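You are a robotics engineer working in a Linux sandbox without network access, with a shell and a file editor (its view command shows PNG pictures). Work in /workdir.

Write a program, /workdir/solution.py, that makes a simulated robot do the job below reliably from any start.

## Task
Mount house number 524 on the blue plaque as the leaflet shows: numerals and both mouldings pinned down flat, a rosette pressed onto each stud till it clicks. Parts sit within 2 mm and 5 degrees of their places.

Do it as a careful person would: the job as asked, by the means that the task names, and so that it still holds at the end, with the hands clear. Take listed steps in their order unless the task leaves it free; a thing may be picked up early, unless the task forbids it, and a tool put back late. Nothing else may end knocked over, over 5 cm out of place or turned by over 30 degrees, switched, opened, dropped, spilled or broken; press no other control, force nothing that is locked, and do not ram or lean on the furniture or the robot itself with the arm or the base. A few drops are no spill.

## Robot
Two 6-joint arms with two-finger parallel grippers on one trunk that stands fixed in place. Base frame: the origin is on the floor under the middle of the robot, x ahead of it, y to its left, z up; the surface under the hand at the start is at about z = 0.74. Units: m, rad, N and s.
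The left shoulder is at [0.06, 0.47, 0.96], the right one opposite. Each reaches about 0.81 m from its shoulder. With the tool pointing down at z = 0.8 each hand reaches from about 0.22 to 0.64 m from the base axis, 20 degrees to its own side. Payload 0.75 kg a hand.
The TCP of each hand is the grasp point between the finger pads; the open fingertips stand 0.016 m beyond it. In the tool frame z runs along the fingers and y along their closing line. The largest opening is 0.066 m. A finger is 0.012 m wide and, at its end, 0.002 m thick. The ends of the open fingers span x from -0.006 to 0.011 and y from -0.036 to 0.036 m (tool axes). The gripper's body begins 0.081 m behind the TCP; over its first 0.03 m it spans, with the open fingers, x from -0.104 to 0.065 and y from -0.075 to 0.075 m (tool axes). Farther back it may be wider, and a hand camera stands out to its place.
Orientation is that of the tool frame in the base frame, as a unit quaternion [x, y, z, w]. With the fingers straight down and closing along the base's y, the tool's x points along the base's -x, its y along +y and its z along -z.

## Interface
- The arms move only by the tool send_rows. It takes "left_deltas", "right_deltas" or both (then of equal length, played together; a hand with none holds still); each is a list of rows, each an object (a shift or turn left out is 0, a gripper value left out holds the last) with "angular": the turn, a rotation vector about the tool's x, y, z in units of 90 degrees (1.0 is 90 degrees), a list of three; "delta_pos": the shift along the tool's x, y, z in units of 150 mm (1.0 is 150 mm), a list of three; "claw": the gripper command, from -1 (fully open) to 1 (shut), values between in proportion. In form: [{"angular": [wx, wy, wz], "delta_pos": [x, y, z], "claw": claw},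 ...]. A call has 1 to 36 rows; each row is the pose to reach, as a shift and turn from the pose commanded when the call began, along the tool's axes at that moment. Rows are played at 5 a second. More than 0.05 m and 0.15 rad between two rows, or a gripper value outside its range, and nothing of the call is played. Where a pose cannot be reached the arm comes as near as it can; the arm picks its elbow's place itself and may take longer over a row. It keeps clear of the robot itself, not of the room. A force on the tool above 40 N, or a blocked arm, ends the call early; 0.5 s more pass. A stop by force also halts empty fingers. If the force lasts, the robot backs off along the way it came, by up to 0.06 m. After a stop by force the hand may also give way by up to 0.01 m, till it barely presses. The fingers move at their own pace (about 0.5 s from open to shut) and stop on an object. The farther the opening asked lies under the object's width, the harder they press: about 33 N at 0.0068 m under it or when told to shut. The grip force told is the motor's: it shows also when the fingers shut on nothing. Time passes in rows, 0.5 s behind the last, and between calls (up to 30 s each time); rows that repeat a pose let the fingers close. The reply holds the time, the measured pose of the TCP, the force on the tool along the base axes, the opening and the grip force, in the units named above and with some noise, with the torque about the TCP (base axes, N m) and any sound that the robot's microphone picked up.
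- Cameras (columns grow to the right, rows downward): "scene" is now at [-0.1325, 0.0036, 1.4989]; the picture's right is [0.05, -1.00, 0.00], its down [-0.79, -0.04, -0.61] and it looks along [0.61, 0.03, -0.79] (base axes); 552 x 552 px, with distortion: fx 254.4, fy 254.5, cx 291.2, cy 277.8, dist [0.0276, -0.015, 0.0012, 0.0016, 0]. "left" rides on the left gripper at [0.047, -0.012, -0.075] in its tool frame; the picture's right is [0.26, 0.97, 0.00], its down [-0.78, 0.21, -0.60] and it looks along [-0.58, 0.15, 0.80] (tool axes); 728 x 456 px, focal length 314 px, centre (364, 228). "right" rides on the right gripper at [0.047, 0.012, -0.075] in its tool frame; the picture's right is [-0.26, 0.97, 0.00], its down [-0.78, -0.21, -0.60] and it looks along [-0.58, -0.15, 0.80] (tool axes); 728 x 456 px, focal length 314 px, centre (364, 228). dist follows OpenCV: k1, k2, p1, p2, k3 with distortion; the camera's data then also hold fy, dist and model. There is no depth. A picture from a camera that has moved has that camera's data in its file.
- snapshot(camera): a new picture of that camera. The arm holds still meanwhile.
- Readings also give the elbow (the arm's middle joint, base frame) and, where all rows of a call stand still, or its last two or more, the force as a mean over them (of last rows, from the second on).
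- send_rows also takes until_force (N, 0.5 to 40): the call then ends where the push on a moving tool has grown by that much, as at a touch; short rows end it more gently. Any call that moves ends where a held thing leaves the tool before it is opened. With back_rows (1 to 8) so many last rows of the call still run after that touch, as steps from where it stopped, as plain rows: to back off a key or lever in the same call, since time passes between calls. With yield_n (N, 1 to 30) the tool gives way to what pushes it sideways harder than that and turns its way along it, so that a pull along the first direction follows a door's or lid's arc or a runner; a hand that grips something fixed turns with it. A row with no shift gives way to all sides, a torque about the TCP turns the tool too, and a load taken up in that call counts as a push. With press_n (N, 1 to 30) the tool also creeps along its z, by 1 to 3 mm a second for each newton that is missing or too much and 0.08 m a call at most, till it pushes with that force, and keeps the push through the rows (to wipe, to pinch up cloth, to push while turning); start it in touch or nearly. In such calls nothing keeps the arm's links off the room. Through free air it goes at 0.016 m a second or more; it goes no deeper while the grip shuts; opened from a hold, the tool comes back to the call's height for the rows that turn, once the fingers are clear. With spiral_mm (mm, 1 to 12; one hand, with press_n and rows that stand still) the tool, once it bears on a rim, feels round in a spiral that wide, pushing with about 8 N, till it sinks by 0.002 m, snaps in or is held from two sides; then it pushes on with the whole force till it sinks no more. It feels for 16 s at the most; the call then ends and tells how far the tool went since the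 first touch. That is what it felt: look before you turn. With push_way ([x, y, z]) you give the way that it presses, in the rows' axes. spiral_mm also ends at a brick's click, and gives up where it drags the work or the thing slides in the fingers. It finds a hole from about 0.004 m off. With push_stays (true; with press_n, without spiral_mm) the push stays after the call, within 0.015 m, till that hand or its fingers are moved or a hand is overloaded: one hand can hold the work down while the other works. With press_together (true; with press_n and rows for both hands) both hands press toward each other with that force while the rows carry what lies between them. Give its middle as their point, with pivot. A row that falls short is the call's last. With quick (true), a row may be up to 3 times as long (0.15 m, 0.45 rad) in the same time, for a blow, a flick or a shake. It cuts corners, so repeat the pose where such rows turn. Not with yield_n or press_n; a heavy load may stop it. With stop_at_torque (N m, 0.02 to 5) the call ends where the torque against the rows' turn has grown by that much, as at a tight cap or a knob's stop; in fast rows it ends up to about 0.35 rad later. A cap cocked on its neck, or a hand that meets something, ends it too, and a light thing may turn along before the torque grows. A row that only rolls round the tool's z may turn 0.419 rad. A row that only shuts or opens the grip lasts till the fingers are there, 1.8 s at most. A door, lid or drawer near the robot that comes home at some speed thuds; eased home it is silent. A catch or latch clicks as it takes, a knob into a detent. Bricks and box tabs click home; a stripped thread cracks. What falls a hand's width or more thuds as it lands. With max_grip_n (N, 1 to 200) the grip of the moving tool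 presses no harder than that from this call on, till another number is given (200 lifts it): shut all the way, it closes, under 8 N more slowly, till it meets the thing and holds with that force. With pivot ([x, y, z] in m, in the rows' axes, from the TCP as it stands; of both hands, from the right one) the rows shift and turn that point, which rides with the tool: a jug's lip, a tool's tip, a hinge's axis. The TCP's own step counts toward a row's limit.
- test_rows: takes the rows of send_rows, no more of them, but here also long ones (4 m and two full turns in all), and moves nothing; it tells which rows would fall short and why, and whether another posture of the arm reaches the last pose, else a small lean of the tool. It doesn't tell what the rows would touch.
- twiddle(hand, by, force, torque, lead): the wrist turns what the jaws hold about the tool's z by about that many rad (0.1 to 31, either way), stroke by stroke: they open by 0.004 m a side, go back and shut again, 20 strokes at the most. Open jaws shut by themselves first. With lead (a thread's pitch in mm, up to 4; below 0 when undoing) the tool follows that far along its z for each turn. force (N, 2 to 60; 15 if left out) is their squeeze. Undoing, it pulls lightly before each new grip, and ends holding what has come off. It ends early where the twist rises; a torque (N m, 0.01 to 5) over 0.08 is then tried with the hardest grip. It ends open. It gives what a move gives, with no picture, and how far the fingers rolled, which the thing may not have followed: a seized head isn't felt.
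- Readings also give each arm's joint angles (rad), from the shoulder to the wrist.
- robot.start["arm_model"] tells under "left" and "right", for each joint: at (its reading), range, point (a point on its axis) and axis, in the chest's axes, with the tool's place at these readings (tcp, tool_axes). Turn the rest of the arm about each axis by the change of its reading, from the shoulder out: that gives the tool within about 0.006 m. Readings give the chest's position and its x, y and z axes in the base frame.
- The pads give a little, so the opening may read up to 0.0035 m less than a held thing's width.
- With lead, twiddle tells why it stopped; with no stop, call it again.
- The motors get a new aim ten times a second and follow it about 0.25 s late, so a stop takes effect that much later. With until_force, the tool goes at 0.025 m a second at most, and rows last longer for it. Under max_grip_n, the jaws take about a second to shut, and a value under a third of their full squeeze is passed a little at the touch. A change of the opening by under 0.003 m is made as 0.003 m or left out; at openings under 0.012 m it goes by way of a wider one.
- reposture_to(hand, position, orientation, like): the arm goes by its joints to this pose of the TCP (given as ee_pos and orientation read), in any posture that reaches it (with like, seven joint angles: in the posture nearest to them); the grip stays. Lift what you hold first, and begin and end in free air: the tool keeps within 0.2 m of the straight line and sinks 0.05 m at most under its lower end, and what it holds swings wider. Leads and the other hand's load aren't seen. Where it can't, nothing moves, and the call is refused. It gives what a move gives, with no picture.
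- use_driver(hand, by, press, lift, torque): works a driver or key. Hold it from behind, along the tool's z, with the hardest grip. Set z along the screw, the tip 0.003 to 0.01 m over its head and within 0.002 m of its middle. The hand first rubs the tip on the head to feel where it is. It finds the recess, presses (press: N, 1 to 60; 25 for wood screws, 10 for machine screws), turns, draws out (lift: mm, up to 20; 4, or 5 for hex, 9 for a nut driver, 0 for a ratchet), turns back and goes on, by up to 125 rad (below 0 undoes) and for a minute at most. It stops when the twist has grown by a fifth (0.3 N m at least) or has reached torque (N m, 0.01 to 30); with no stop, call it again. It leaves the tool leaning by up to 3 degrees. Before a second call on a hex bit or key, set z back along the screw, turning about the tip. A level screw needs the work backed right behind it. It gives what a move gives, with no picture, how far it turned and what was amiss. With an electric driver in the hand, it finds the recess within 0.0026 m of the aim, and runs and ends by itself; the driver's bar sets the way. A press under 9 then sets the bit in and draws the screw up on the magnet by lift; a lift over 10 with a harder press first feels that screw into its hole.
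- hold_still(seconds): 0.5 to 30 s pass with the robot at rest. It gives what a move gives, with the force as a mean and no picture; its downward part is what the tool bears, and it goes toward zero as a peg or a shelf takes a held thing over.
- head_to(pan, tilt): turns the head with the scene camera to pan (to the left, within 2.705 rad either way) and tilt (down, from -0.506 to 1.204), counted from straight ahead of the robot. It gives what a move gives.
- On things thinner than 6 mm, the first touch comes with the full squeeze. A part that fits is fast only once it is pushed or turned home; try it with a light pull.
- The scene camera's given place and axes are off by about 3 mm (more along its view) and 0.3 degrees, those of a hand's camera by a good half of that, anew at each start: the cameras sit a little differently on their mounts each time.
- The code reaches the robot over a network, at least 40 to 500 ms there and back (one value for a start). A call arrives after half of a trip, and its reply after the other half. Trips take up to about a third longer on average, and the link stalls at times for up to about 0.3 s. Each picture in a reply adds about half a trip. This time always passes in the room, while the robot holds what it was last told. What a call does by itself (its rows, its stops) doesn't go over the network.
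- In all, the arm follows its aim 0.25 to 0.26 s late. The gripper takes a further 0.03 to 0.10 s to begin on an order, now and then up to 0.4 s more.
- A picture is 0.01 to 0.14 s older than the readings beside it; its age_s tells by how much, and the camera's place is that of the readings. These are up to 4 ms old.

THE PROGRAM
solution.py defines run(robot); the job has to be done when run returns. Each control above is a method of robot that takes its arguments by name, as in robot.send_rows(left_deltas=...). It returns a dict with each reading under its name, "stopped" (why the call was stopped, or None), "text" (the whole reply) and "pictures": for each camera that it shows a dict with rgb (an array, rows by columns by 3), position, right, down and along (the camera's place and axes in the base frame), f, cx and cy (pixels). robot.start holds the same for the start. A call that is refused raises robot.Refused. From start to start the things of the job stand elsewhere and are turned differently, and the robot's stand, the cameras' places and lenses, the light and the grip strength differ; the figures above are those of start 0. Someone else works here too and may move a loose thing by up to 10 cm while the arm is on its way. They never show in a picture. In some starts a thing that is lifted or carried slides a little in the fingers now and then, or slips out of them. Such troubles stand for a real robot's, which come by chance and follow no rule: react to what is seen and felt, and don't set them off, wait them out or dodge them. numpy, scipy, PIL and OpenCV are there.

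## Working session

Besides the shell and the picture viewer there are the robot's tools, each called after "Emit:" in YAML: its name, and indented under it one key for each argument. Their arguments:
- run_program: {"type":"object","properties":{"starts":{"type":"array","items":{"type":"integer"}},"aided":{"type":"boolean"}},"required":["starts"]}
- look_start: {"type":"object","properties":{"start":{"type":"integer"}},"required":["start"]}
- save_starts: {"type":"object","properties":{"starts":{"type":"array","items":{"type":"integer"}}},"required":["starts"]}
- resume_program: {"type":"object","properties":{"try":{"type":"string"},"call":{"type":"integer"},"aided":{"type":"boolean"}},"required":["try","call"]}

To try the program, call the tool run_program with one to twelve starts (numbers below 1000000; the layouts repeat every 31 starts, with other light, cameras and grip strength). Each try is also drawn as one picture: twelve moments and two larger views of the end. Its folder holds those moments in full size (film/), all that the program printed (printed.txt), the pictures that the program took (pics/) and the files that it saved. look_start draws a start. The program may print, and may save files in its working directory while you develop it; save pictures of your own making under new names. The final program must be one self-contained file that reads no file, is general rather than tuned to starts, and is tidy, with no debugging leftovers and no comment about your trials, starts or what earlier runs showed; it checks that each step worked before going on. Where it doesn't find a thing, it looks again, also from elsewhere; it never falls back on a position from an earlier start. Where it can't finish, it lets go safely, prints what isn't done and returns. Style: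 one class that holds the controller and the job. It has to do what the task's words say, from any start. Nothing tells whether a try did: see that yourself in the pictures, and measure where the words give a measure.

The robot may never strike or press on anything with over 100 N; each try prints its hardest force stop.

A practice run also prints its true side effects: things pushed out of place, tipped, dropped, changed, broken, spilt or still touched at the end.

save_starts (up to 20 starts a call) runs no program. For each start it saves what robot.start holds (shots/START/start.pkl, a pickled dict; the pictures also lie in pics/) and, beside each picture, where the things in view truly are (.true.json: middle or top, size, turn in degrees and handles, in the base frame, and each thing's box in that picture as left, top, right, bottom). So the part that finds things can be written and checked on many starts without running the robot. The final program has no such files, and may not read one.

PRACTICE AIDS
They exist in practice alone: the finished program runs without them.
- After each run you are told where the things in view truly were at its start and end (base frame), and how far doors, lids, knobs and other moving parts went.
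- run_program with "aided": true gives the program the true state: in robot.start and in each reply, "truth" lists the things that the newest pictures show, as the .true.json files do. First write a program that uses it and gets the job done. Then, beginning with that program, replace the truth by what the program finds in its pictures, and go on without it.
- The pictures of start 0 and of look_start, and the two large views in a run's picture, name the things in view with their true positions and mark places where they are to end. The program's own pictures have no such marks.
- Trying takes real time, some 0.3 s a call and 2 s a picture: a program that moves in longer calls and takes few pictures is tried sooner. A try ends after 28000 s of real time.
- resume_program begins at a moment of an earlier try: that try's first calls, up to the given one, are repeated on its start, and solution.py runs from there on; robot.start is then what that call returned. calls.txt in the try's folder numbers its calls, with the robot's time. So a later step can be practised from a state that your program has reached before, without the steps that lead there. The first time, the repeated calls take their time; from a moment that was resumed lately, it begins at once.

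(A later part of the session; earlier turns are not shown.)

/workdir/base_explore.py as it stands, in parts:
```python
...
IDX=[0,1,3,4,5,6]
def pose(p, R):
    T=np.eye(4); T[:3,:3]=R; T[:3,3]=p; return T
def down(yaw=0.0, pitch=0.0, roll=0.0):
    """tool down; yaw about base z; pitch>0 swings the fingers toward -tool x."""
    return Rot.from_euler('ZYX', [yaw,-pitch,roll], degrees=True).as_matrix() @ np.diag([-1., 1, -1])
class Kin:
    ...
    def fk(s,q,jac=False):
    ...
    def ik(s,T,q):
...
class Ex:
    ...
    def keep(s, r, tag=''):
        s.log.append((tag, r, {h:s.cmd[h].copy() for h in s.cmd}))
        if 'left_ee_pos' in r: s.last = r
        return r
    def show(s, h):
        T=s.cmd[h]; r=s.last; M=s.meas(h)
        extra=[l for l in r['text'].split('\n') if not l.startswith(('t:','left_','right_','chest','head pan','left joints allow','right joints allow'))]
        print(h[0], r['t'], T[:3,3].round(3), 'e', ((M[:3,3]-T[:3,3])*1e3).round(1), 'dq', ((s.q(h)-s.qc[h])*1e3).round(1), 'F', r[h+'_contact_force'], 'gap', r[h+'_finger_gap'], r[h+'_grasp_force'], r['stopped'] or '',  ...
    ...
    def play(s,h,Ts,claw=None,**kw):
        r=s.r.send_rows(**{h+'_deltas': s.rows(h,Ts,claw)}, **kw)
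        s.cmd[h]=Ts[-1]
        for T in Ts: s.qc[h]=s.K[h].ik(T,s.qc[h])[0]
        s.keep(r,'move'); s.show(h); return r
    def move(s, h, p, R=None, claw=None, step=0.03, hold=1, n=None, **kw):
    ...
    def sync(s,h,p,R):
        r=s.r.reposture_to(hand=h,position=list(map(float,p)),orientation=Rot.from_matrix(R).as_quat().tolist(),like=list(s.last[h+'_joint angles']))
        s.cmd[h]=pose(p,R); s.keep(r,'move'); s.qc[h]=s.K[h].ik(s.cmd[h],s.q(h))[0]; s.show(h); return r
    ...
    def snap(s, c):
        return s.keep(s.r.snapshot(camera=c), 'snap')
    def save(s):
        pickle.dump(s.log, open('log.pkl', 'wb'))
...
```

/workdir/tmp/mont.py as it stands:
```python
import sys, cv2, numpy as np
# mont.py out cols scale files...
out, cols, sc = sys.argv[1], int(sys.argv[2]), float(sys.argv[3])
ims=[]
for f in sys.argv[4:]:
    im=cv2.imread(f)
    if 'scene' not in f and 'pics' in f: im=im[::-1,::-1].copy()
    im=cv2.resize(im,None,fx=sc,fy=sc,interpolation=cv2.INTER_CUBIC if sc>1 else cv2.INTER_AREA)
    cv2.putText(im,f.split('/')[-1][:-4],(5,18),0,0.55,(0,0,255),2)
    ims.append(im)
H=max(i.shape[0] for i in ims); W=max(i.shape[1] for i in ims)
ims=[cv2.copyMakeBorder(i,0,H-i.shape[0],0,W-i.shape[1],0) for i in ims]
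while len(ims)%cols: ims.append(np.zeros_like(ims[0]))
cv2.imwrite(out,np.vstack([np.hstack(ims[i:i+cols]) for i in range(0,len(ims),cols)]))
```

View /workdir/tmp/m.png

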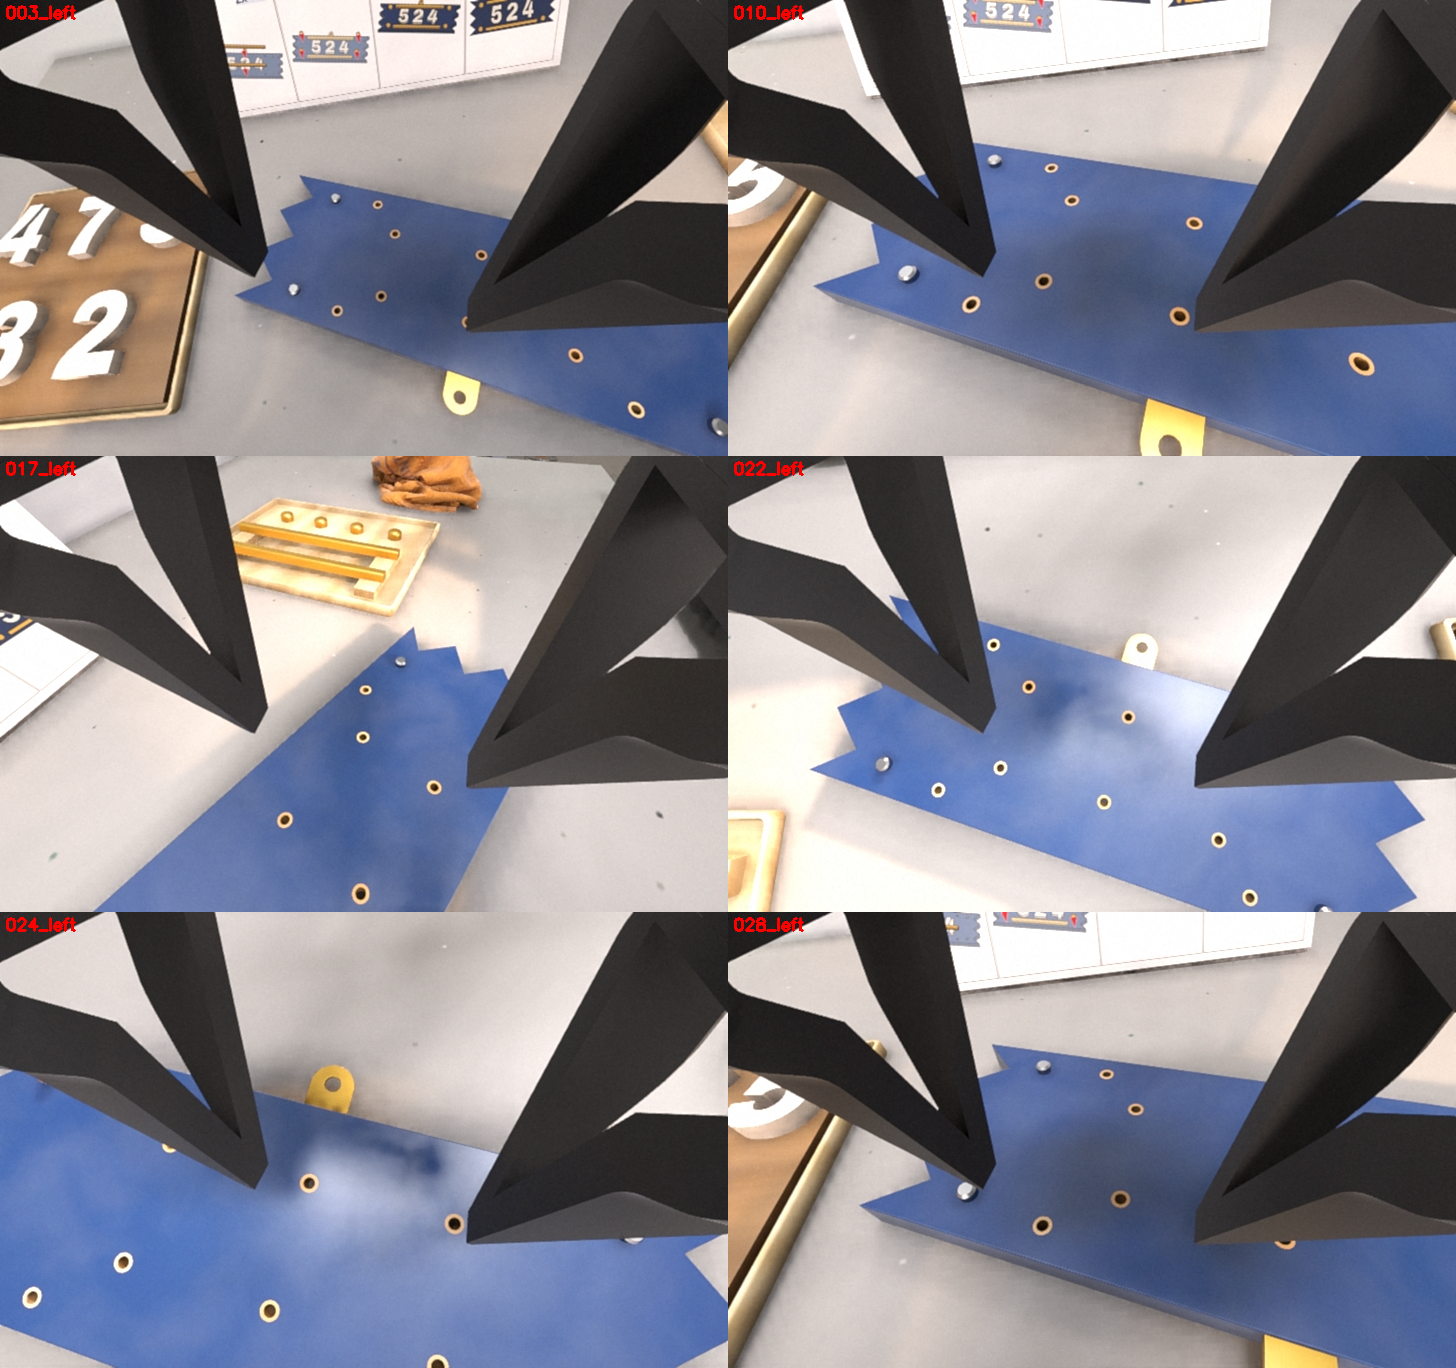

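```bash
cd /workdir; cat > tmp/geo1.py <<'E'
import sys; sys.path.insert(0,'.')
from base_explore import *
import cv2
def cam(p):
    return pose(p['position'], Rot.from_matrix(np.array([p['right'],p['down'],p['along']]).T).as_matrix())
def K(p): return np.array([[p['f'],0,p['cx']],[0,p['f'],p['cy']],[0,0,1]])
def rectify(p,Tco,z,x0,x1,y0,y1,res):
    # Tco: object in camera
    xs=np.arange(x0,x1,res); ys=np.arange(y1,y0,-res)
    X,Y=np.meshgrid(xs,ys)
    P=np.stack([X,Y,np.full_like(X,z)],-1)@Tco[:3,:3].T+Tco[:3,3]
    u=P[...,0]/P[...,2]*p['f']+p['cx']; v=P[...,1]/P[...,2]*p['f']+p['cy']
    u[P[...,2]<=0]=-99
    return cv2.remap(p['rgb'],u.astype('f4'),v.astype('f4'),cv2.INTER_CUBIC)
if __name__=='__main__':
    L=pickle.load(open('runs/005_start6/log.pkl','rb'))
    pics=[r['pictures']['left'] for t,r,c in L if t=='snap']
    R=Rot.from_euler('z',66,degrees=True).as_matrix()
    Tp=pose(np.array([0.445,0.036,0.756])-R@[0,0.012,0],R)
    ims=[]
    for i in (0,8):
        p=pics[i]
        im=rectify(p,np.linalg.inv(cam(p))@Tp,0,-.22,.22,-.1,.11,0.0004)
        for x in np.arange(-.2,.21,.05): cv2.line(im,(int((x+.22)/.0004),0),(int((x+.22)/.0004),im.shape[0]),(255,0,0),1)
        for y in np.arange(-.1,.11,.05): cv2.line(im,(0,int((.11-y)/.0004)),(im.shape[1],int((.11-y)/.0004)),(255,0,0),1)
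        ims.append(im)
    cv2.imwrite('tmp/m.png',np.vstack(ims)[:,:,::-1])
E
python3 tmp/geo1.py
```

```text
(no output)
```

View /workdir/tmp/m.png

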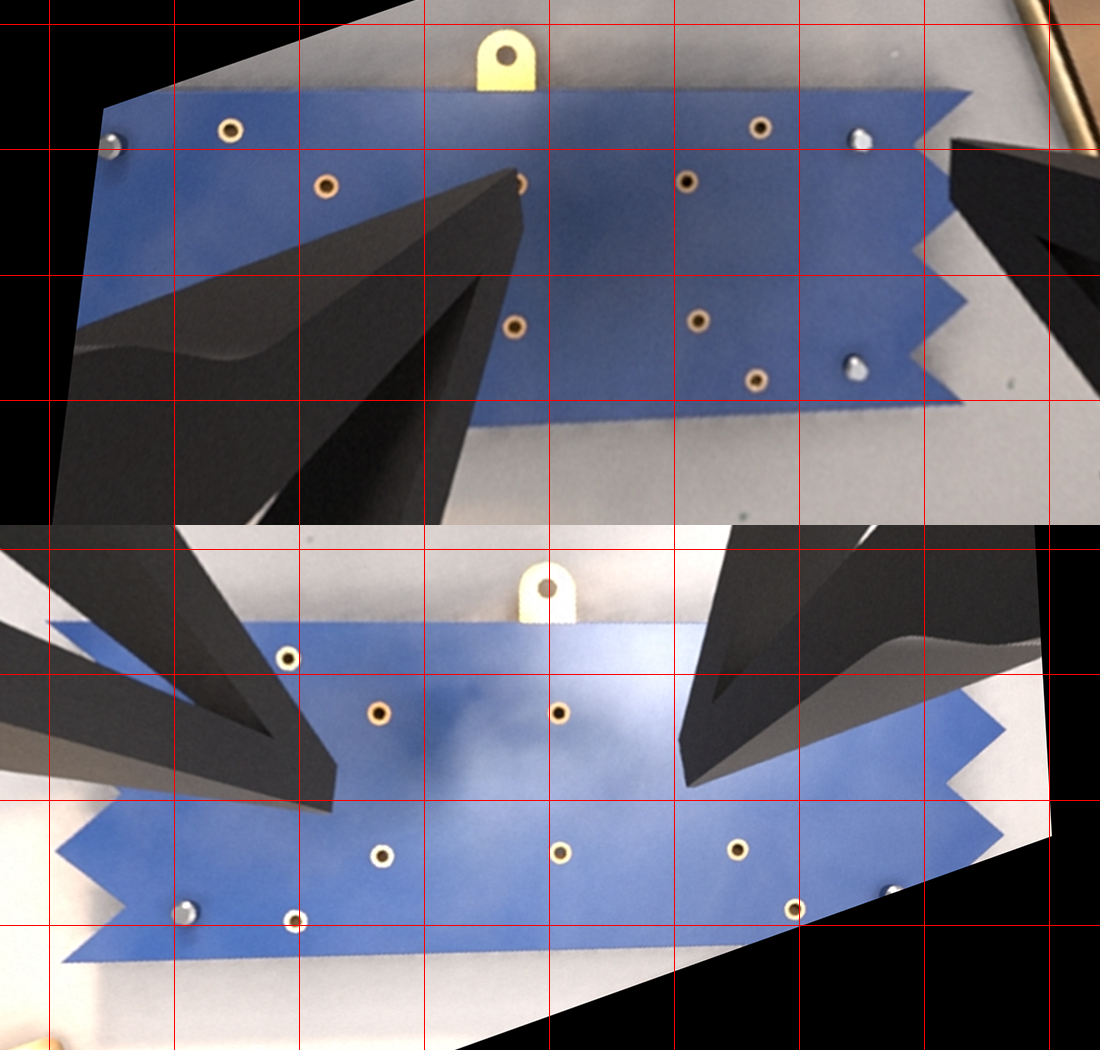

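```bash
cd /workdir; cat > tmp/geo2.py <<'E'
import sys; sys.path.insert(0,'.'); sys.path.insert(0,'tmp')
from geo1 import *
from scipy.optimize import least_squares
from scipy import ndimage as ni
def proj(p,T,X):
    P=X@T[:3,:3].T+T[:3,3]; return P[:,:2]/P[:,2:]*p['f']+[p['cx'],p['cy']]
def backp(p,T,uv,z=0):
    Ti=np.linalg.inv(T); d=np.c_[(uv-[p['cx'],p['cy']])/p['f'],np.ones(len(uv))]@Ti[:3,:3].T
    return Ti[:3,3]+d*((z-Ti[2,3])/d[:,2])[:,None]
def upd(T,x): return T@pose(x[:3],Rot.from_rotvec(x[3:6]).as_matrix())
RING=np.array([[-103,52],[103,52],[-103,-52],[103,-52],[-67,29],[-67,-28],[5,29],[5,-28],[72,29],[77,-28]])*1e-3
RING=np.c_[RING,np.zeros(10)]
def rings(p,T):
    res=0.0004
    im=rectify(p,T,0,-.2,.2,-.11,.11,res)[...,0].astype('f4')
    r=np.hypot(*np.mgrid[-17:18,-17:18])*res
    t=cv2.GaussianBlur(((r<.0047)*1.0-(r<.0025)*1.1).astype('f4'),(0,0),1.2)
    c=cv2.matchTemplate(im,t,cv2.TM_CCOEFF_NORMED)
    ys,xs=np.nonzero((c==ni.maximum_filter(c,15))&(c>0.7))
    out=[]
    for y,x in zip(ys,xs):
        if min(x,y)<1 or y>=c.shape[0]-1 or x>=c.shape[1]-1: continue
        dx=(c[y,x-1]-c[y,x+1])/(2*(c[y,x-1]+c[y,x+1]-2*c[y,x])); dy=(c[y-1,x]-c[y+1,x])/(2*(c[y-1,x]+c[y+1,x]-2*c[y,x]))
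        out.append([-.2+(x+dx+17)*res,.11-(y+dy+17)*res,0,c[y,x]])
    return np.array(out).reshape(-1,4)
def sample(img,uv): return ni.map_coordinates(img,[uv[...,1],uv[...,0]],order=1,mode='nearest')
def outline(W=.19,H=.065,D=.023):
    ys=np.linspace(-H,H,7); right=[[W-D*(i%2),y] for i,y in enumerate(ys)]
    return np.array(right+[[-x,-y] for x,y in right])
def edge_pts(poly,step=0.004):
    P=[];N=[];I=[]
    for i,(a,b) in enumerate(zip(poly,np.roll(poly,-1,0))):
        l=np.linalg.norm(b-a); n=int(l/step)
        for t in np.linspace(.004/l,1-.004/l,n): P.append(a+(b-a)*t); N.append([(b-a)[1]/l,-(b-a)[0]/l]); I.append((i,t))
    return np.array(P),np.array(N),np.array(I)
if __name__=='__main__':
    views=[]
    for run,c,yaw in (('005_start6',[0.445,0.036,0.756],66),):
        L=pickle.load(open(f'runs/{run}/log.pkl','rb'))
        R=Rot.from_euler('z',yaw,degrees=True).as_matrix(); Tp=pose(np.array(c)-R@[0,0.012,0],R)
        for k,(t,r,cm) in enumerate(L):
            if t=='move': prev=r
            if t!='snap': continue
            p=r['pictures']['left']; T0=np.linalg.inv(cam(p))@Tp; T=T0
            c=rings(p,T)
            if len(c)<4: continue
            best=(0,None)
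            for a in c:
                for b in RING:
                    d=a[:3]-b
                    if np.linalg.norm(d)>.03: continue
                    D=np.linalg.norm(c[:,None,:3]-d-RING,axis=2); s=np.exp(-(D.min(1)/.008)**2).sum()
                    if s>best[0]: best=(s,D)
            if best[1] is None: continue
            D=best[1]; ok=D.min(1)<.014; idx=D.argmin(1)[ok]; uv=proj(p,T,c[ok,:3])
            if ok.sum()<4: continue
            for it in range(2):
                x=least_squares(lambda x:(proj(p,upd(T,x),RING[idx])-uv).ravel(),np.zeros(6)).x; T=upd(T,x)
                c=rings(p,T); D=np.linalg.norm(c[:,None,:3]-RING,axis=2); ok=D.min(1)<.004; idx=D.argmin(1)[ok]; uv=proj(p,T,c[ok,:3])
            if ok.sum()>=4: views.append(dict(p=p,T=T,T0=T0,idx=idx,uv=uv,r=prev,k=k,Tp=Tp))
    print(len(views),[len(v['idx']) for v in views])
    sel=views[:12]
    g=np.r_[RING[:,:2].ravel(),.065,.023,.016,1.0]
    for it in range(3):
        P,N,I=edge_pts(outline(H=g[20],D=g[21]))
        for v in sel:
            p,T=v['p'],v['T']; C=np.linalg.inv(T)[:3,3]
            side=((C[:2]-P)*N).sum(1)>0
            X=np.c_[P,-g[22]*side]; u=proj(p,T,X); tg=proj(p,T,X+np.c_[-N[:,1],N[:,0],0*N[:,0]]*1e-4)-u
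            n=np.c_[tg[:,1],-tg[:,0]]; n/=np.linalg.norm(n,axis=1)[:,None]; n*=np.sign(((proj(p,T,X+np.c_[N,0*N[:,0]]*1e-4)-u)*n).sum(1))[:,None]
            s=np.arange(-7,7.01,.25); uv=u[:,None]+s[:,None]*n[:,None]
            rgb=p['rgb'].astype('f4'); R_=sample(rgb[...,0],uv); B_=sample(rgb[...,2],uv)
            gr=ni.gaussian_filter1d(R_,3,axis=1,order=1); j=gr.argmax(1)
            ok=(B_[:,0]>1.3*R_[:,0])&(B_[:,0]>50)&(B_[:,-1]<1.15*R_[:,-1])&(R_[:,-1]>80)&(R_[:,-1]<240)&(u>8).all(1)&(u[:,0]<720)&(u[:,1]<448)&(j>4)&(j<52)&(B_[:,-1]>.8*R_[:,-1])
            v['e']=(np.nonzero(ok)[0],side[ok],(u+s[j][:,None]*n)[ok],n[ok])
        def res(x):
            g=x[:24]; out=[(g[23]-1)*np.ones(1)*0.01]; ring=np.c_[g[:20].reshape(-1,2),np.zeros(10)]; O=outline(H=g[20],D=g[21])
            ii=I[:,0].astype(int); P=O[ii]+(np.roll(O,-1,0)[ii]-O[ii])*I[:,1:]
            for i,v in enumerate(sel):
                T=upd(v['T'],x[24+6*i:30+6*i]); p=dict(v['p']); p['f']*=g[23]
                out.append(3*(proj(p,T,ring[v['idx']])-v['uv']).ravel())
                k,side,uv,n=v['e']; out.append(((proj(p,T,np.c_[P[k],-g[22]*side])-uv)*n).sum(1))
            return np.concatenate(out)
        sol=least_squares(res,np.r_[g,np.zeros(6*len(sel))],loss='soft_l1',f_scale=0.3,x_scale='jac'); g=sol.x[:24]
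        for i,v in enumerate(sel): v['T']=upd(v['T'],sol.x[24+6*i:30+6*i])
        print(np.median(np.abs(sol.fun)),len(sol.fun),(g[:20].reshape(-1,2)*1e3).round(2).tolist(),g[20:])
    pickle.dump((views,g),open('tmp/views.pkl','wb'))
E
python3 tmp/geo2.py; python3 -c "
import pickle
print({k for s in range(40) for c in ('left','right') for k in pickle.load(open(f'/workdir/shots/{s}/start.pkl','rb'))['pictures'][c]})"
```

```text
34 [7, 6, 7, 9, 7, 5, 6, 8, 5, 4, 4, 4, 5, 4, 4, 4, 4, 4, 4, 4, 5, 4, 4, 4, 4, 4, 4, 4, 5, 4, 5, 4, 4, 4]
0.15286280422407827 1393 [[-100.98, 51.18], [100.27, 51.63], [-100.82, -51.19], [99.96, -51.37], [-66.75, 29.79], [-66.73, -26.16], [3.55, 29.59], [3.54, -26.22], [70.61, 29.89], [75.88, -26.25]] [0.06535923 0.02586305 0.01972789 0.99151604]
0.1413707843353998 1359 [[-100.69, 51.16], [100.38, 51.08], [-100.59, -51.13], [100.07, -51.37], [-66.55, 29.81], [-66.52, -26.13], [3.75, 29.58], [3.71, -26.2], [70.79, 29.75], [76.01, -26.21]] [0.06531787 0.02596762 0.01850034 0.99246652]
0.14120654494319881 1354 [[-100.72, 51.15], [100.39, 51.09], [-100.63, -51.14], [100.08, -51.38], [-66.56, 29.81], [-66.55, -26.14], [3.73, 29.58], [3.69, -26.21], [70.77, 29.75], [76.0, -26.2]] [0.06532203 0.02595366 0.01900206 0.99232409]
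{'right', 'down', 'f', 'rgb', 'age_s', 'along', 'cy', 'position', 'cx'}
```

```bash
cd /workdir; cat > tmp/geo3.py <<'E'
import sys; sys.path.insert(0,'.'); sys.path.insert(0,'tmp')
from geo2 import *
views,g=pickle.load(open('tmp/views.pkl','rb'))
L=pickle.load(open('runs/005_start6/log.pkl','rb')); k=Kin(L[0][1]['arm_model']['left'])
ring=np.c_[g[:20].reshape(-1,2),np.zeros(10)]*0.996
data=[]
for i,v in enumerate(views):
    p=dict(v['p']); p['f']*=g[23]; T=v['T']
    T=upd(T,least_squares(lambda x:(proj(p,upd(T,x),ring[v['idx']])-v['uv']).ravel(),np.zeros(6)).x)
    r=v['r']; M=pose(r['left_ee_pos'],Rot.from_quat(r['left_orientation']).as_matrix())
    X=np.linalg.inv(M)@cam(p)
    true=v['Tp']@np.linalg.inv(T)@np.linalg.inv(X)
    q=k.ik(M,np.array(r['left_joint angles'])[IDX])[0]; qt=k.ik(true,q)[0]
    data.append((q,true,M))
    print(v['k'],len(v['idx']),q.round(2),'dp',((true-M)[:3,3]*1e3).round(1),'dr',np.degrees(Rot.from_matrix(true[:3,:3]@M[:3,:3].T).as_rotvec()).round(2),'dq',((qt-q)*1e3).round(0))
E
python3 tmp/geo3.py
```

```text
3 7 [0.77 0.75 0.89 0.07 1.69 0.42] dp [ 6.2 -0.1 -6.3] dr [ 3.98 -3.18  0.42] dq [ 23.  35. -45. -82.  18.  37.]
5 6 [ 0.78  0.73  1.13 -0.    1.33  0.42] dp [ 5.7 -1.3 -4.9] dr [ 3.6  -3.03 -0.51] dq [ 25.  32. -39. -83.  16.  38.]
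9 7 [ 0.81  0.78  1.15 -0.    1.23  0.46] dp [ 4.9 -2.2 -4.8] dr [ 3.29 -3.08 -0.85] dq [ 25.  31. -39. -82.  16.  39.]
11 9 [ 0.71  0.67  1.24 -0.    1.27 -0.87] dp [ 3.1 -3.9 -5.6] dr [ 3.51 -2.93 -0.66] dq [ 33.  27. -27. -83.   4.  48.]
13 7 [ 0.84  0.9   0.84 -0.    1.42 -0.74] dp [ 1.9 -4.7 -5.5] dr [ 3.16 -3.44  0.15] dq [ 31.  35. -46. -82.  16.  47.]
15 5 [ 0.83  0.89  0.77  0.12  1.4  -0.75] dp [ 1.1 -4.7 -6.9] dr [ 3.18 -3.02  0.46] dq [ 31.  38. -53. -80.  19.  47.]
17 6 [ 0.92  0.8   0.82 -0.25  1.49 -1.85] dp [-0.  -4.3 -2.8] dr [ 2.27 -3.81  0.63] dq [ 31.  17.  -8. -79.  -3.  49.]
19 8 [ 0.94  0.66  1.25 -0.3   0.93 -2.4 ] dp [-1.7 -5.9 -3.9] dr [ 1.93 -2.87 -0.71] dq [ 29.  20. -11. -79.   2.  47.]
21 5 [ 0.88  0.63  1.55 -0.36  0.65 -2.36] dp [-2.5 -7.4 -3.9] dr [ 1.77 -2.17 -2.04] dq [ 28.  19. -12. -74.   2.  37.]
24 4 [0.74 0.74 1.27 0.   1.15 0.39] dp [ 4.8 -2.3 -4.6] dr [ 3.66 -2.69 -1.18] dq [ 27.  32. -42. -85.  21.  42.]
26 4 [0.77 0.74 1.27 0.   1.15 0.39] dp [ 4.6 -2.1 -4.7] dr [ 3.5  -2.75 -1.17] dq [ 26.  30. -38. -84.  19.  41.]
30 4 [0.74 0.74 1.29 0.   1.14 0.39] dp [ 4.4 -1.9 -4.7] dr [ 3.52 -2.64 -1.28] dq [ 26.  29. -36. -83.  17.  40.]
34 5 [ 0.72  0.74  1.29 -0.    1.14  0.39] dp [ 4.8 -1.9 -4.7] dr [ 3.55 -2.59 -1.25] dq [ 26.  29. -37. -83.  16.  40.]
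37 4 [ 0.74  0.74  1.27 -0.    1.15  0.4 ] dp [ 4.8 -2.1 -4.7] dr [ 3.56 -2.66 -1.22] dq [ 26.  31. -39. -84.  19.  40.]
39 4 [0.74 0.77 1.28 0.   1.14 0.39] dp [ 4.7 -1.9 -4.4] dr [ 3.48 -2.59 -1.34] dq [ 26.  29. -38. -82.  19.  39.]
43 4 [0.74 0.77 1.27 0.   1.14 0.39] dp [ 4.8 -2.  -4.6] dr [ 3.45 -2.66 -1.34] dq [ 26.  30. -38. -82.  17.  39.]
47 4 [0.74 0.73 1.27 0.   1.14 0.39] dp [ 4.7 -1.9 -4.6] dr [ 3.49 -2.6  -1.21] dq [ 26.  30. -37. -82.  18.  38.]
50 4 [ 0.74  0.73  1.28 -0.    1.14  0.39] dp [ 4.7 -2.2 -4.6] dr [ 3.5  -2.63 -1.21] dq [ 26.  30. -39. -83.  19.  39.]
52 4 [0.74 0.73 1.3  0.   1.14 0.39] dp [ 4.6 -2.  -4.5] dr [ 3.56 -2.65 -1.33] dq [ 27.  29. -37. -84.  18.  40.]
56 4 [0.74 0.74 1.29 0.   1.14 0.39] dp [ 4.8 -2.  -4.6] dr [ 3.57 -2.69 -1.29] dq [ 27.  30. -38. -84.  18.  41.]
60 5 [0.74 0.74 1.26 0.   1.14 0.39] dp [ 4.9 -2.1 -4.9] dr [ 3.36 -2.71 -1.14] dq [ 25.  29. -36. -82.  14.  38.]
63 4 [0.74 0.74 1.29 0.   1.14 0.39] dp [ 4.7 -2.2 -4.5] dr [ 3.5  -2.66 -1.28] dq [ 27.  30. -38. -83.  18.  40.]
65 4 [0.74 0.74 1.29 0.06 1.14 0.39] dp [ 4.2 -1.7 -5.6] dr [ 3.57 -2.51 -1.27] dq [ 26.  30. -38. -82.  18.  40.]
69 4 [ 0.74  0.74  1.29 -0.    1.14  0.39] dp [ 4.6 -2.1 -4.6] dr [ 3.59 -2.59 -1.25] dq [ 26.  31. -40. -83.  21.  40.]
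73 4 [ 0.74  0.74  1.28 -0.05  1.14  0.39] dp [ 5.2 -2.7 -3.6] dr [ 3.43 -2.71 -1.25] dq [ 26.  30. -39. -82.  19.  39.]
76 4 [ 0.74  0.74  1.28 -0.    1.14  0.39] dp [ 5.1 -2.2 -4.6] dr [ 3.57 -2.76 -1.3 ] dq [ 27.  31. -39. -85.  18.  40.]
78 4 [ 0.74  0.74  1.28 -0.    1.19  0.39] dp [ 4.9 -1.6 -4.6] dr [ 3.58 -2.74 -1.27] dq [ 26.  29. -36. -83.  17.  40.]
82 4 [0.74 0.74 1.28 0.   1.14 0.39] dp [ 4.6 -2.1 -4.4] dr [ 3.6  -2.61 -1.25] dq [ 27.  30. -40. -84.  21.  40.]
86 5 [0.74 0.74 1.28 0.   1.09 0.39] dp [ 4.3 -2.7 -4.9] dr [ 3.27 -2.61 -1.25] dq [ 26.  29. -36. -82.  14.  39.]
89 4 [ 0.74  0.74  1.28 -0.    1.14  0.39] dp [ 4.6 -2.2 -4.5] dr [ 3.52 -2.64 -1.22] dq [ 26.  30. -39. -83.  19.  40.]
91 5 [0.74 0.74 1.28 0.   1.13 0.45] dp [ 4.6 -1.8 -4.6] dr [ 3.49 -2.66 -1.24] dq [ 26.  29. -36. -83.  17.  40.]
95 4 [0.74 0.74 1.28 0.   1.14 0.39] dp [ 4.6 -2.2 -4.6] dr [ 3.63 -2.67 -1.21] dq [ 27.  31. -40. -85.  20.  42.]
99 4 [ 0.74  0.74  1.28 -0.    1.14  0.34] dp [ 4.8 -2.4 -4.5] dr [ 3.5  -2.66 -1.25] dq [ 26.  30. -40. -83.  19.  40.]
102 4 [0.74 0.74 1.28 0.   1.14 0.38] dp [ 4.5 -2.1 -4.6] dr [ 3.51 -2.64 -1.27] dq [ 26.  30. -38. -83.  18.  40.]
```

```bash
cd /workdir; P=runs/005_start6/pics; python3 tmp/mont.py tmp/m.png 3 0.8 $P/123_left.png $P/126_left.png $P/129_left.png $P/132_left.png $P/135_left.png $P/137_left.png $P/143_left.png $P/146_left.png $P/148_left.png
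```

```text
(no output)
```

View /workdir/tmp/m.png

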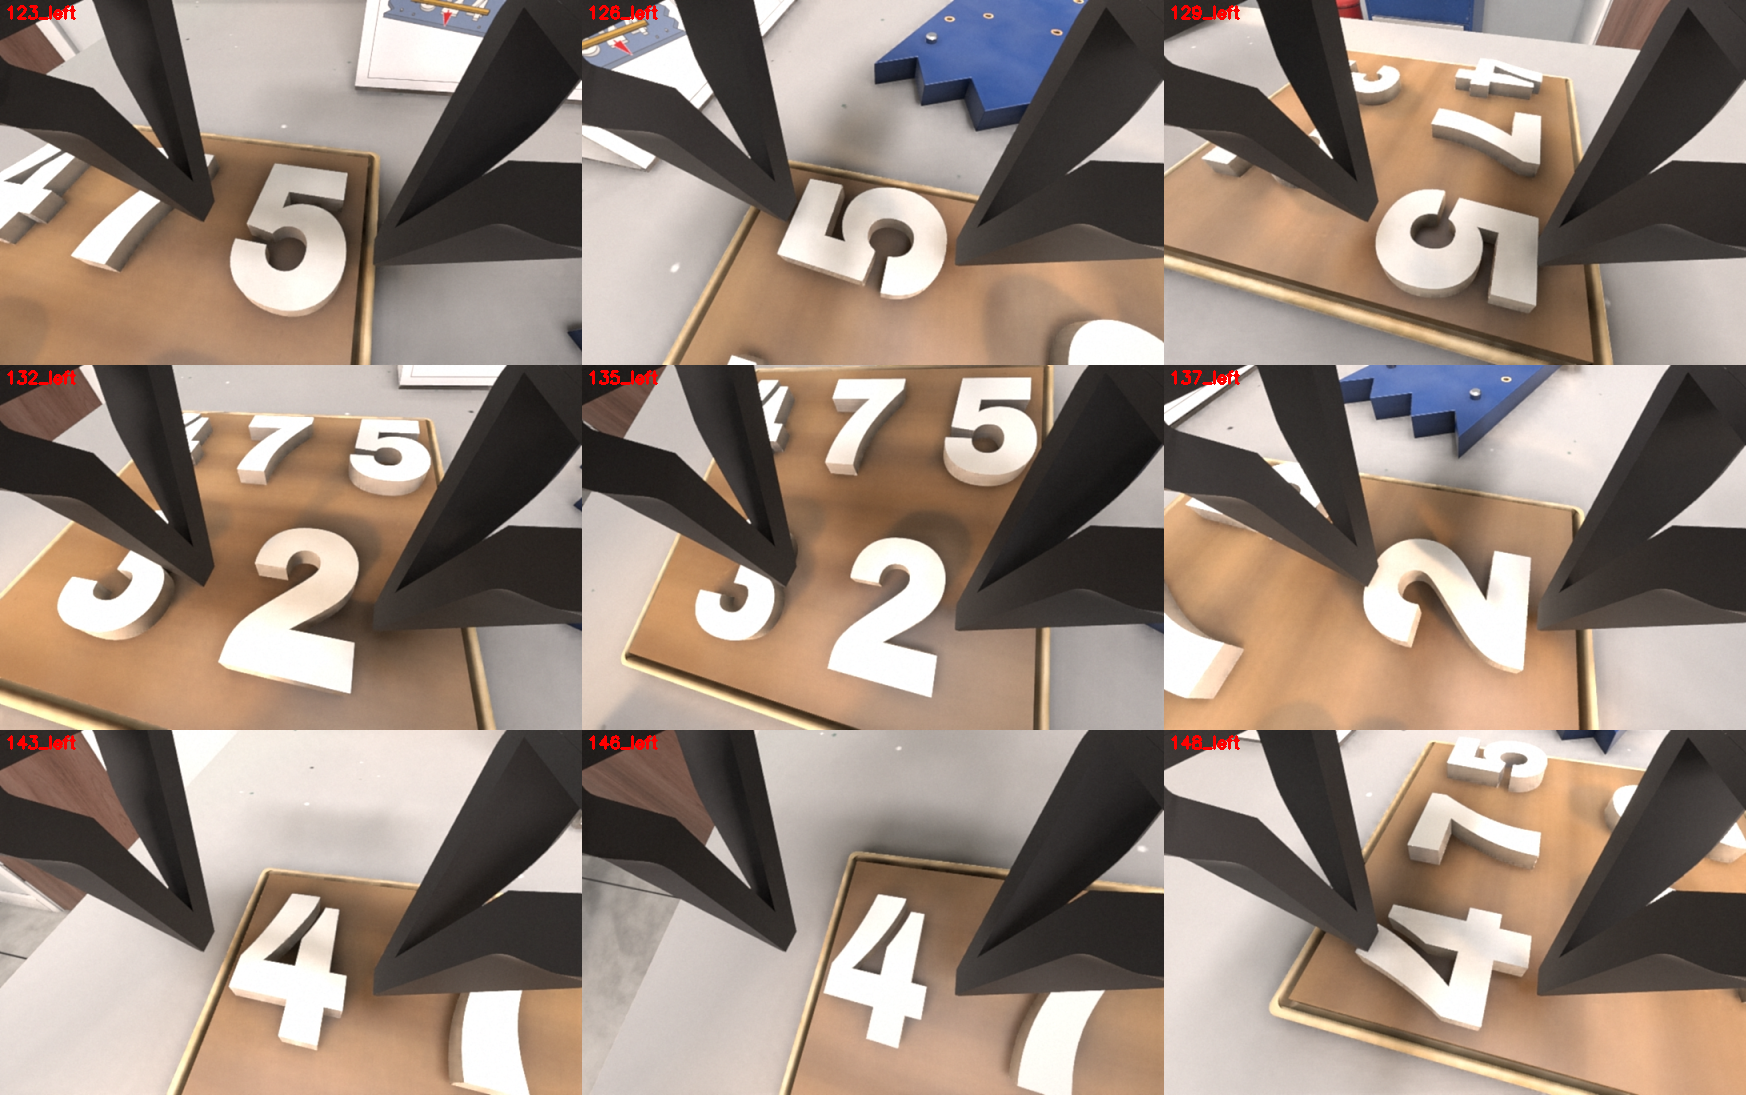

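```bash
cd /workdir; cat > tmp/geo4.py <<'E'
import sys; sys.path.insert(0,'.'); sys.path.insert(0,'tmp')
from geo2 import *
views,g=pickle.load(open('tmp/views.pkl','rb'))
L=pickle.load(open('runs/005_start6/log.pkl','rb')); k=Kin(L[0][1]['arm_model']['left'])
ring=np.c_[g[:20].reshape(-1,2),np.zeros(10)]*0.996
def readq(r,h='left'):
    M=pose(r[h+'_ee_pos'],Rot.from_quat(r[h+'_orientation']).as_matrix())
    return k.ik(M,np.array(r[h+'_joint angles'])[IDX])[0],M
Xs=[np.linalg.inv(readq(v['r'])[1])@cam(v['p']) for v in views]
X=pose(np.mean([x[:3,3] for x in Xs],0),Rot.from_matrix([x[:3,:3] for x in Xs]).mean().as_matrix()); print(X)
def qcam(p,r): return k.ik(cam(p)@np.linalg.inv(X),readq(r)[0])[0]
def grav(q):
    T,J=k.fk(q,True); c=T[:3,3]-T[:3,2]*0.12
    Jz=J[2]+np.cross(J[3:].T,c-T[:3,3])[:,2]
    return Jz
def truecam(x,q):
    return k.fk(q+x[:6]+x[16:22]*grav(q))@upd(X,x[6:12])
def plaque(x): 
    return upd(views[0]['Tp'],np.r_[x[12:14],0.002,0,0,x[14]])
if __name__=='__main__':
  sel=views[:11]+views[22:23]+views[26:27]+views[30:31]
  for v in sel: v['q']=qcam(v['p'],v['r'])
  for gs in (1e-5,0.1):
    sig=np.r_[[.05]*6,[.002]*3,[.003]*3,.0003,.0003,.005,.01,[gs]*6,.002]
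    def res(x):
        o=[x/sig*0.3]
        for v in sel:
            p=dict(v['p']); p['f']*=1+x[15]
            o.append((proj(p,np.linalg.inv(truecam(x,v['q']))@plaque(x),ring[v['idx']]+[0,0,x[22]])-v['uv']).ravel())
        return np.concatenate(o)
    s=least_squares(res,np.zeros(23),x_scale=sig); print((s.x*1e3).round(1),np.std(s.fun[23:]))
  np.save('tmp/cal6.npy',s.x)
E
python3 tmp/geo4.py
```

```text
[[ 0.25514566 -0.77642454 -0.57625135  0.04663074]
 [ 0.96690262  0.20478986  0.15218557 -0.01272528]
 [-0.00015017 -0.59600843  0.80297817 -0.07496278]
 [ 0.          0.          0.          1.        ]]
[ 28.3   3.   -4.1 -81.7   4.9  41.6  -0.3   0.9   1.9  -3.3   0.6   0.3   0.7   1.6  -1.3   3.4  -0.    0.    0.    0.   -0.    0.    1.5] 0.3315021168361576
[ 28.5  27.5 -17.3 -81.7   4.9  41.1  -0.4   0.7   2.2  -3.    1.7   1.2   0.3   0.5  -2.3   4.1  -0.   28.6 -18.   23.3 -54.6   0.4  -1.8] 0.29674645192494387
```

```bash
cd /workdir; cat > tmp/geo5.py <<'E'
import sys; sys.path.insert(0,'.'); sys.path.insert(0,'tmp')
from geo4 import *
x=np.load('tmp/cal6.npy')
S=[]
for t,r,cm in L:
    if t=='move': prev=r
    if t=='snap': S.append((r['pictures']['left'],prev))
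S=S[-11:]
C={'five':([0.564,0.309],S[0:3]),'two':([0.454,0.345],S[3:7]),'four':([0.564,0.465],S[7:10])}
if __name__=='__main__':
  rows=[]
  for n,(c,ss) in C.items():
    ims=[]
    for p,r in ss[:3]:
        p=dict(p); Tc=truecam(x,qcam(p,r)); p['f']*=1+x[15]
        Tn=pose(c+[0.765],Rot.from_euler('z',-90,degrees=True).as_matrix())
        im=rectify(p,np.linalg.inv(Tc)@Tn,0,-.04,.04,-.045,.045,0.0002)
        for a in (-.0235,0,.0235): cv2.line(im,(int((a+.04)/.0002),0),(int((a+.04)/.0002),999),(255,0,0),1)
        for a in (-.034,0,.034): cv2.line(im,(0,int((.045-a)/.0002)),(999,int((.045-a)/.0002)),(255,0,0),1)
        ims.append(im)
    rows.append(np.hstack(ims))
  cv2.imwrite('tmp/m.png',np.vstack(rows)[:,:,::-1])
E
python3 tmp/geo5.py >/dev/null
```

```text
(no output)
```

View /workdir/tmp/m.png

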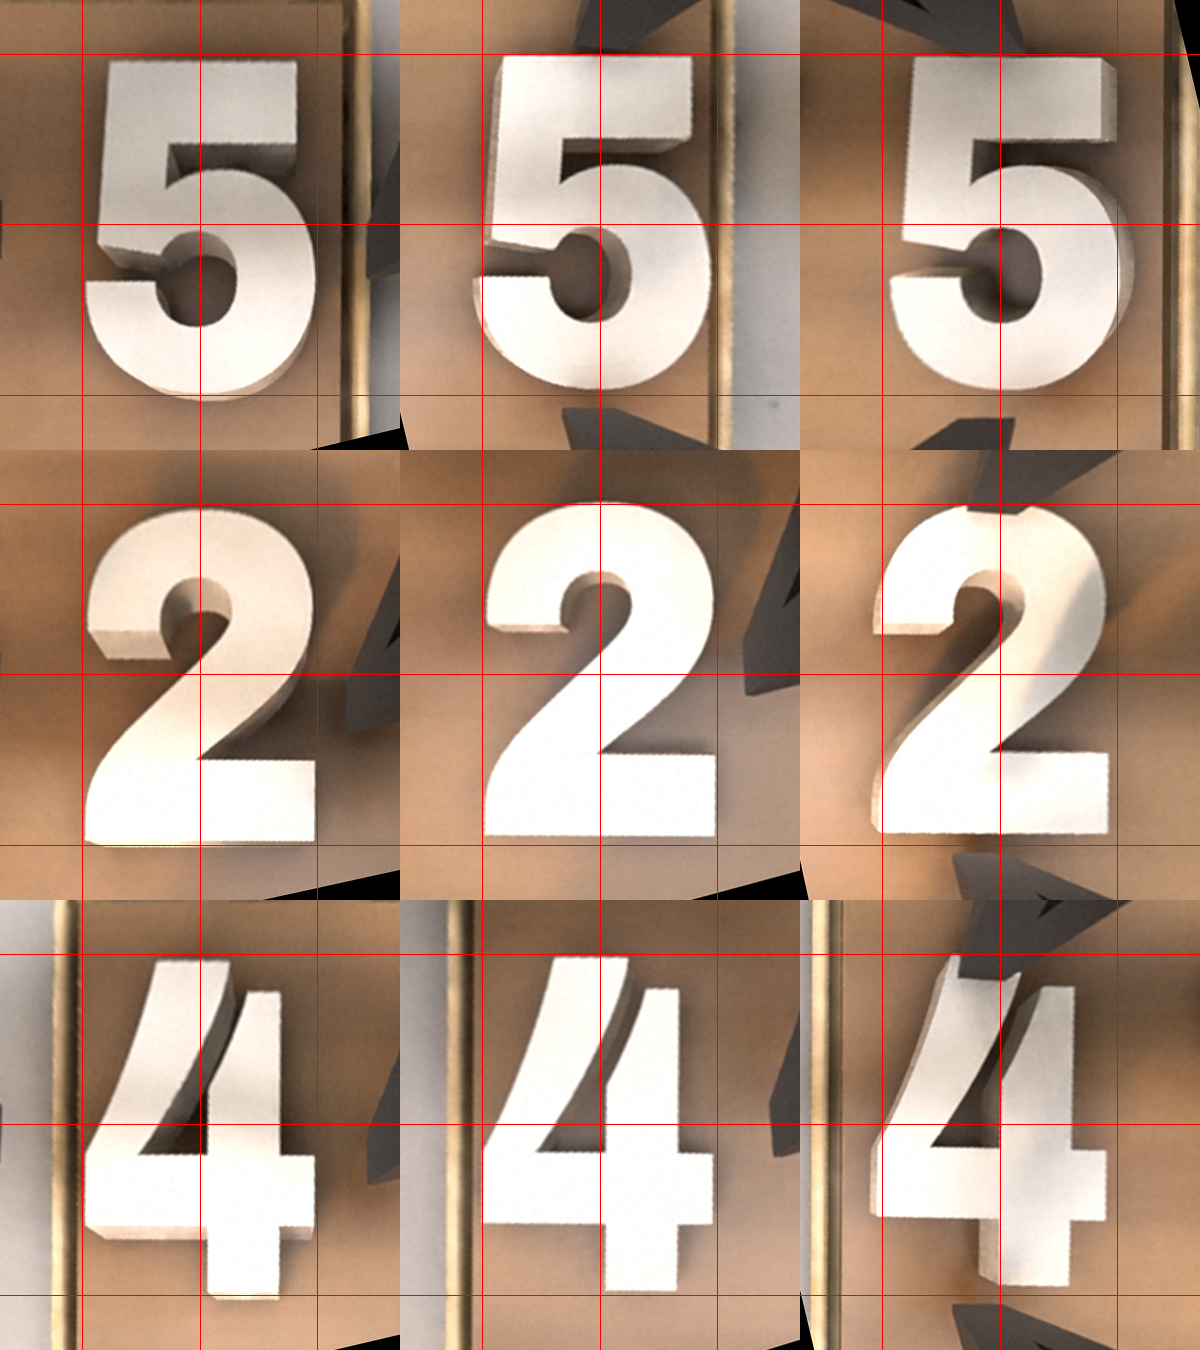

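```bash
cd /workdir; cat base_explore.py > solution.py; cat >> solution.py <<'E'
def run(robot):
    e = Ex(robot)
    try: job(e, robot)
    finally: e.save()
def job(e, robot):
    L='left'; R='right'
    e.sync(L,[0.34,0.36,0.95],down(0))
    e.move(L,[0.33,0.30,0.83],down(90))
    e.sync(R,[0.34,-0.30,0.95],down(0))
    e.move(R,[0.33,-0.30,0.83],down(-90))
    for h in (L,R):
        for c in (-1,-0.5,0,0.5,1):
            e.play(h,[e.cmd[h]]*3,claw=c); e.snap(h)
        e.play(h,[e.cmd[h]]*3,claw=-1)
    e.snap('scene')
    e.move(L,[0.40,0.05,0.86],down(0))
    e.move(L,[0.40,0.05,0.82],down(0))
    print('hold')
    for i in range(8):
        e.keep(robot.hold_still(seconds=0.5),'move'); e.show(L)
    print('same row')
    for i in range(8):
        e.play(L,[e.cmd[L]])
    print('slow z steps')
    for i in range(8):
        e.move(L,e.cmd[L][:3,3]+[0,0,-0.001],hold=0)
    print('radial steps')
    for i in range(14):
        e.move(L,e.cmd[L][:3,3]+[0.00063,-0.00078,0],hold=0)
    for i in range(14):
        e.move(L,e.cmd[L][:3,3]-[0.00063,-0.00078,0],hold=0)
    print('tangent steps')
    for i in range(6):
        e.move(L,e.cmd[L][:3,3]+[0.00039,0.00031,0],hold=0)
    for i in range(6):
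        e.move(L,e.cmd[L][:3,3]-[0.00039,0.00031,0],hold=0)
E
```

```text
(no output)
```

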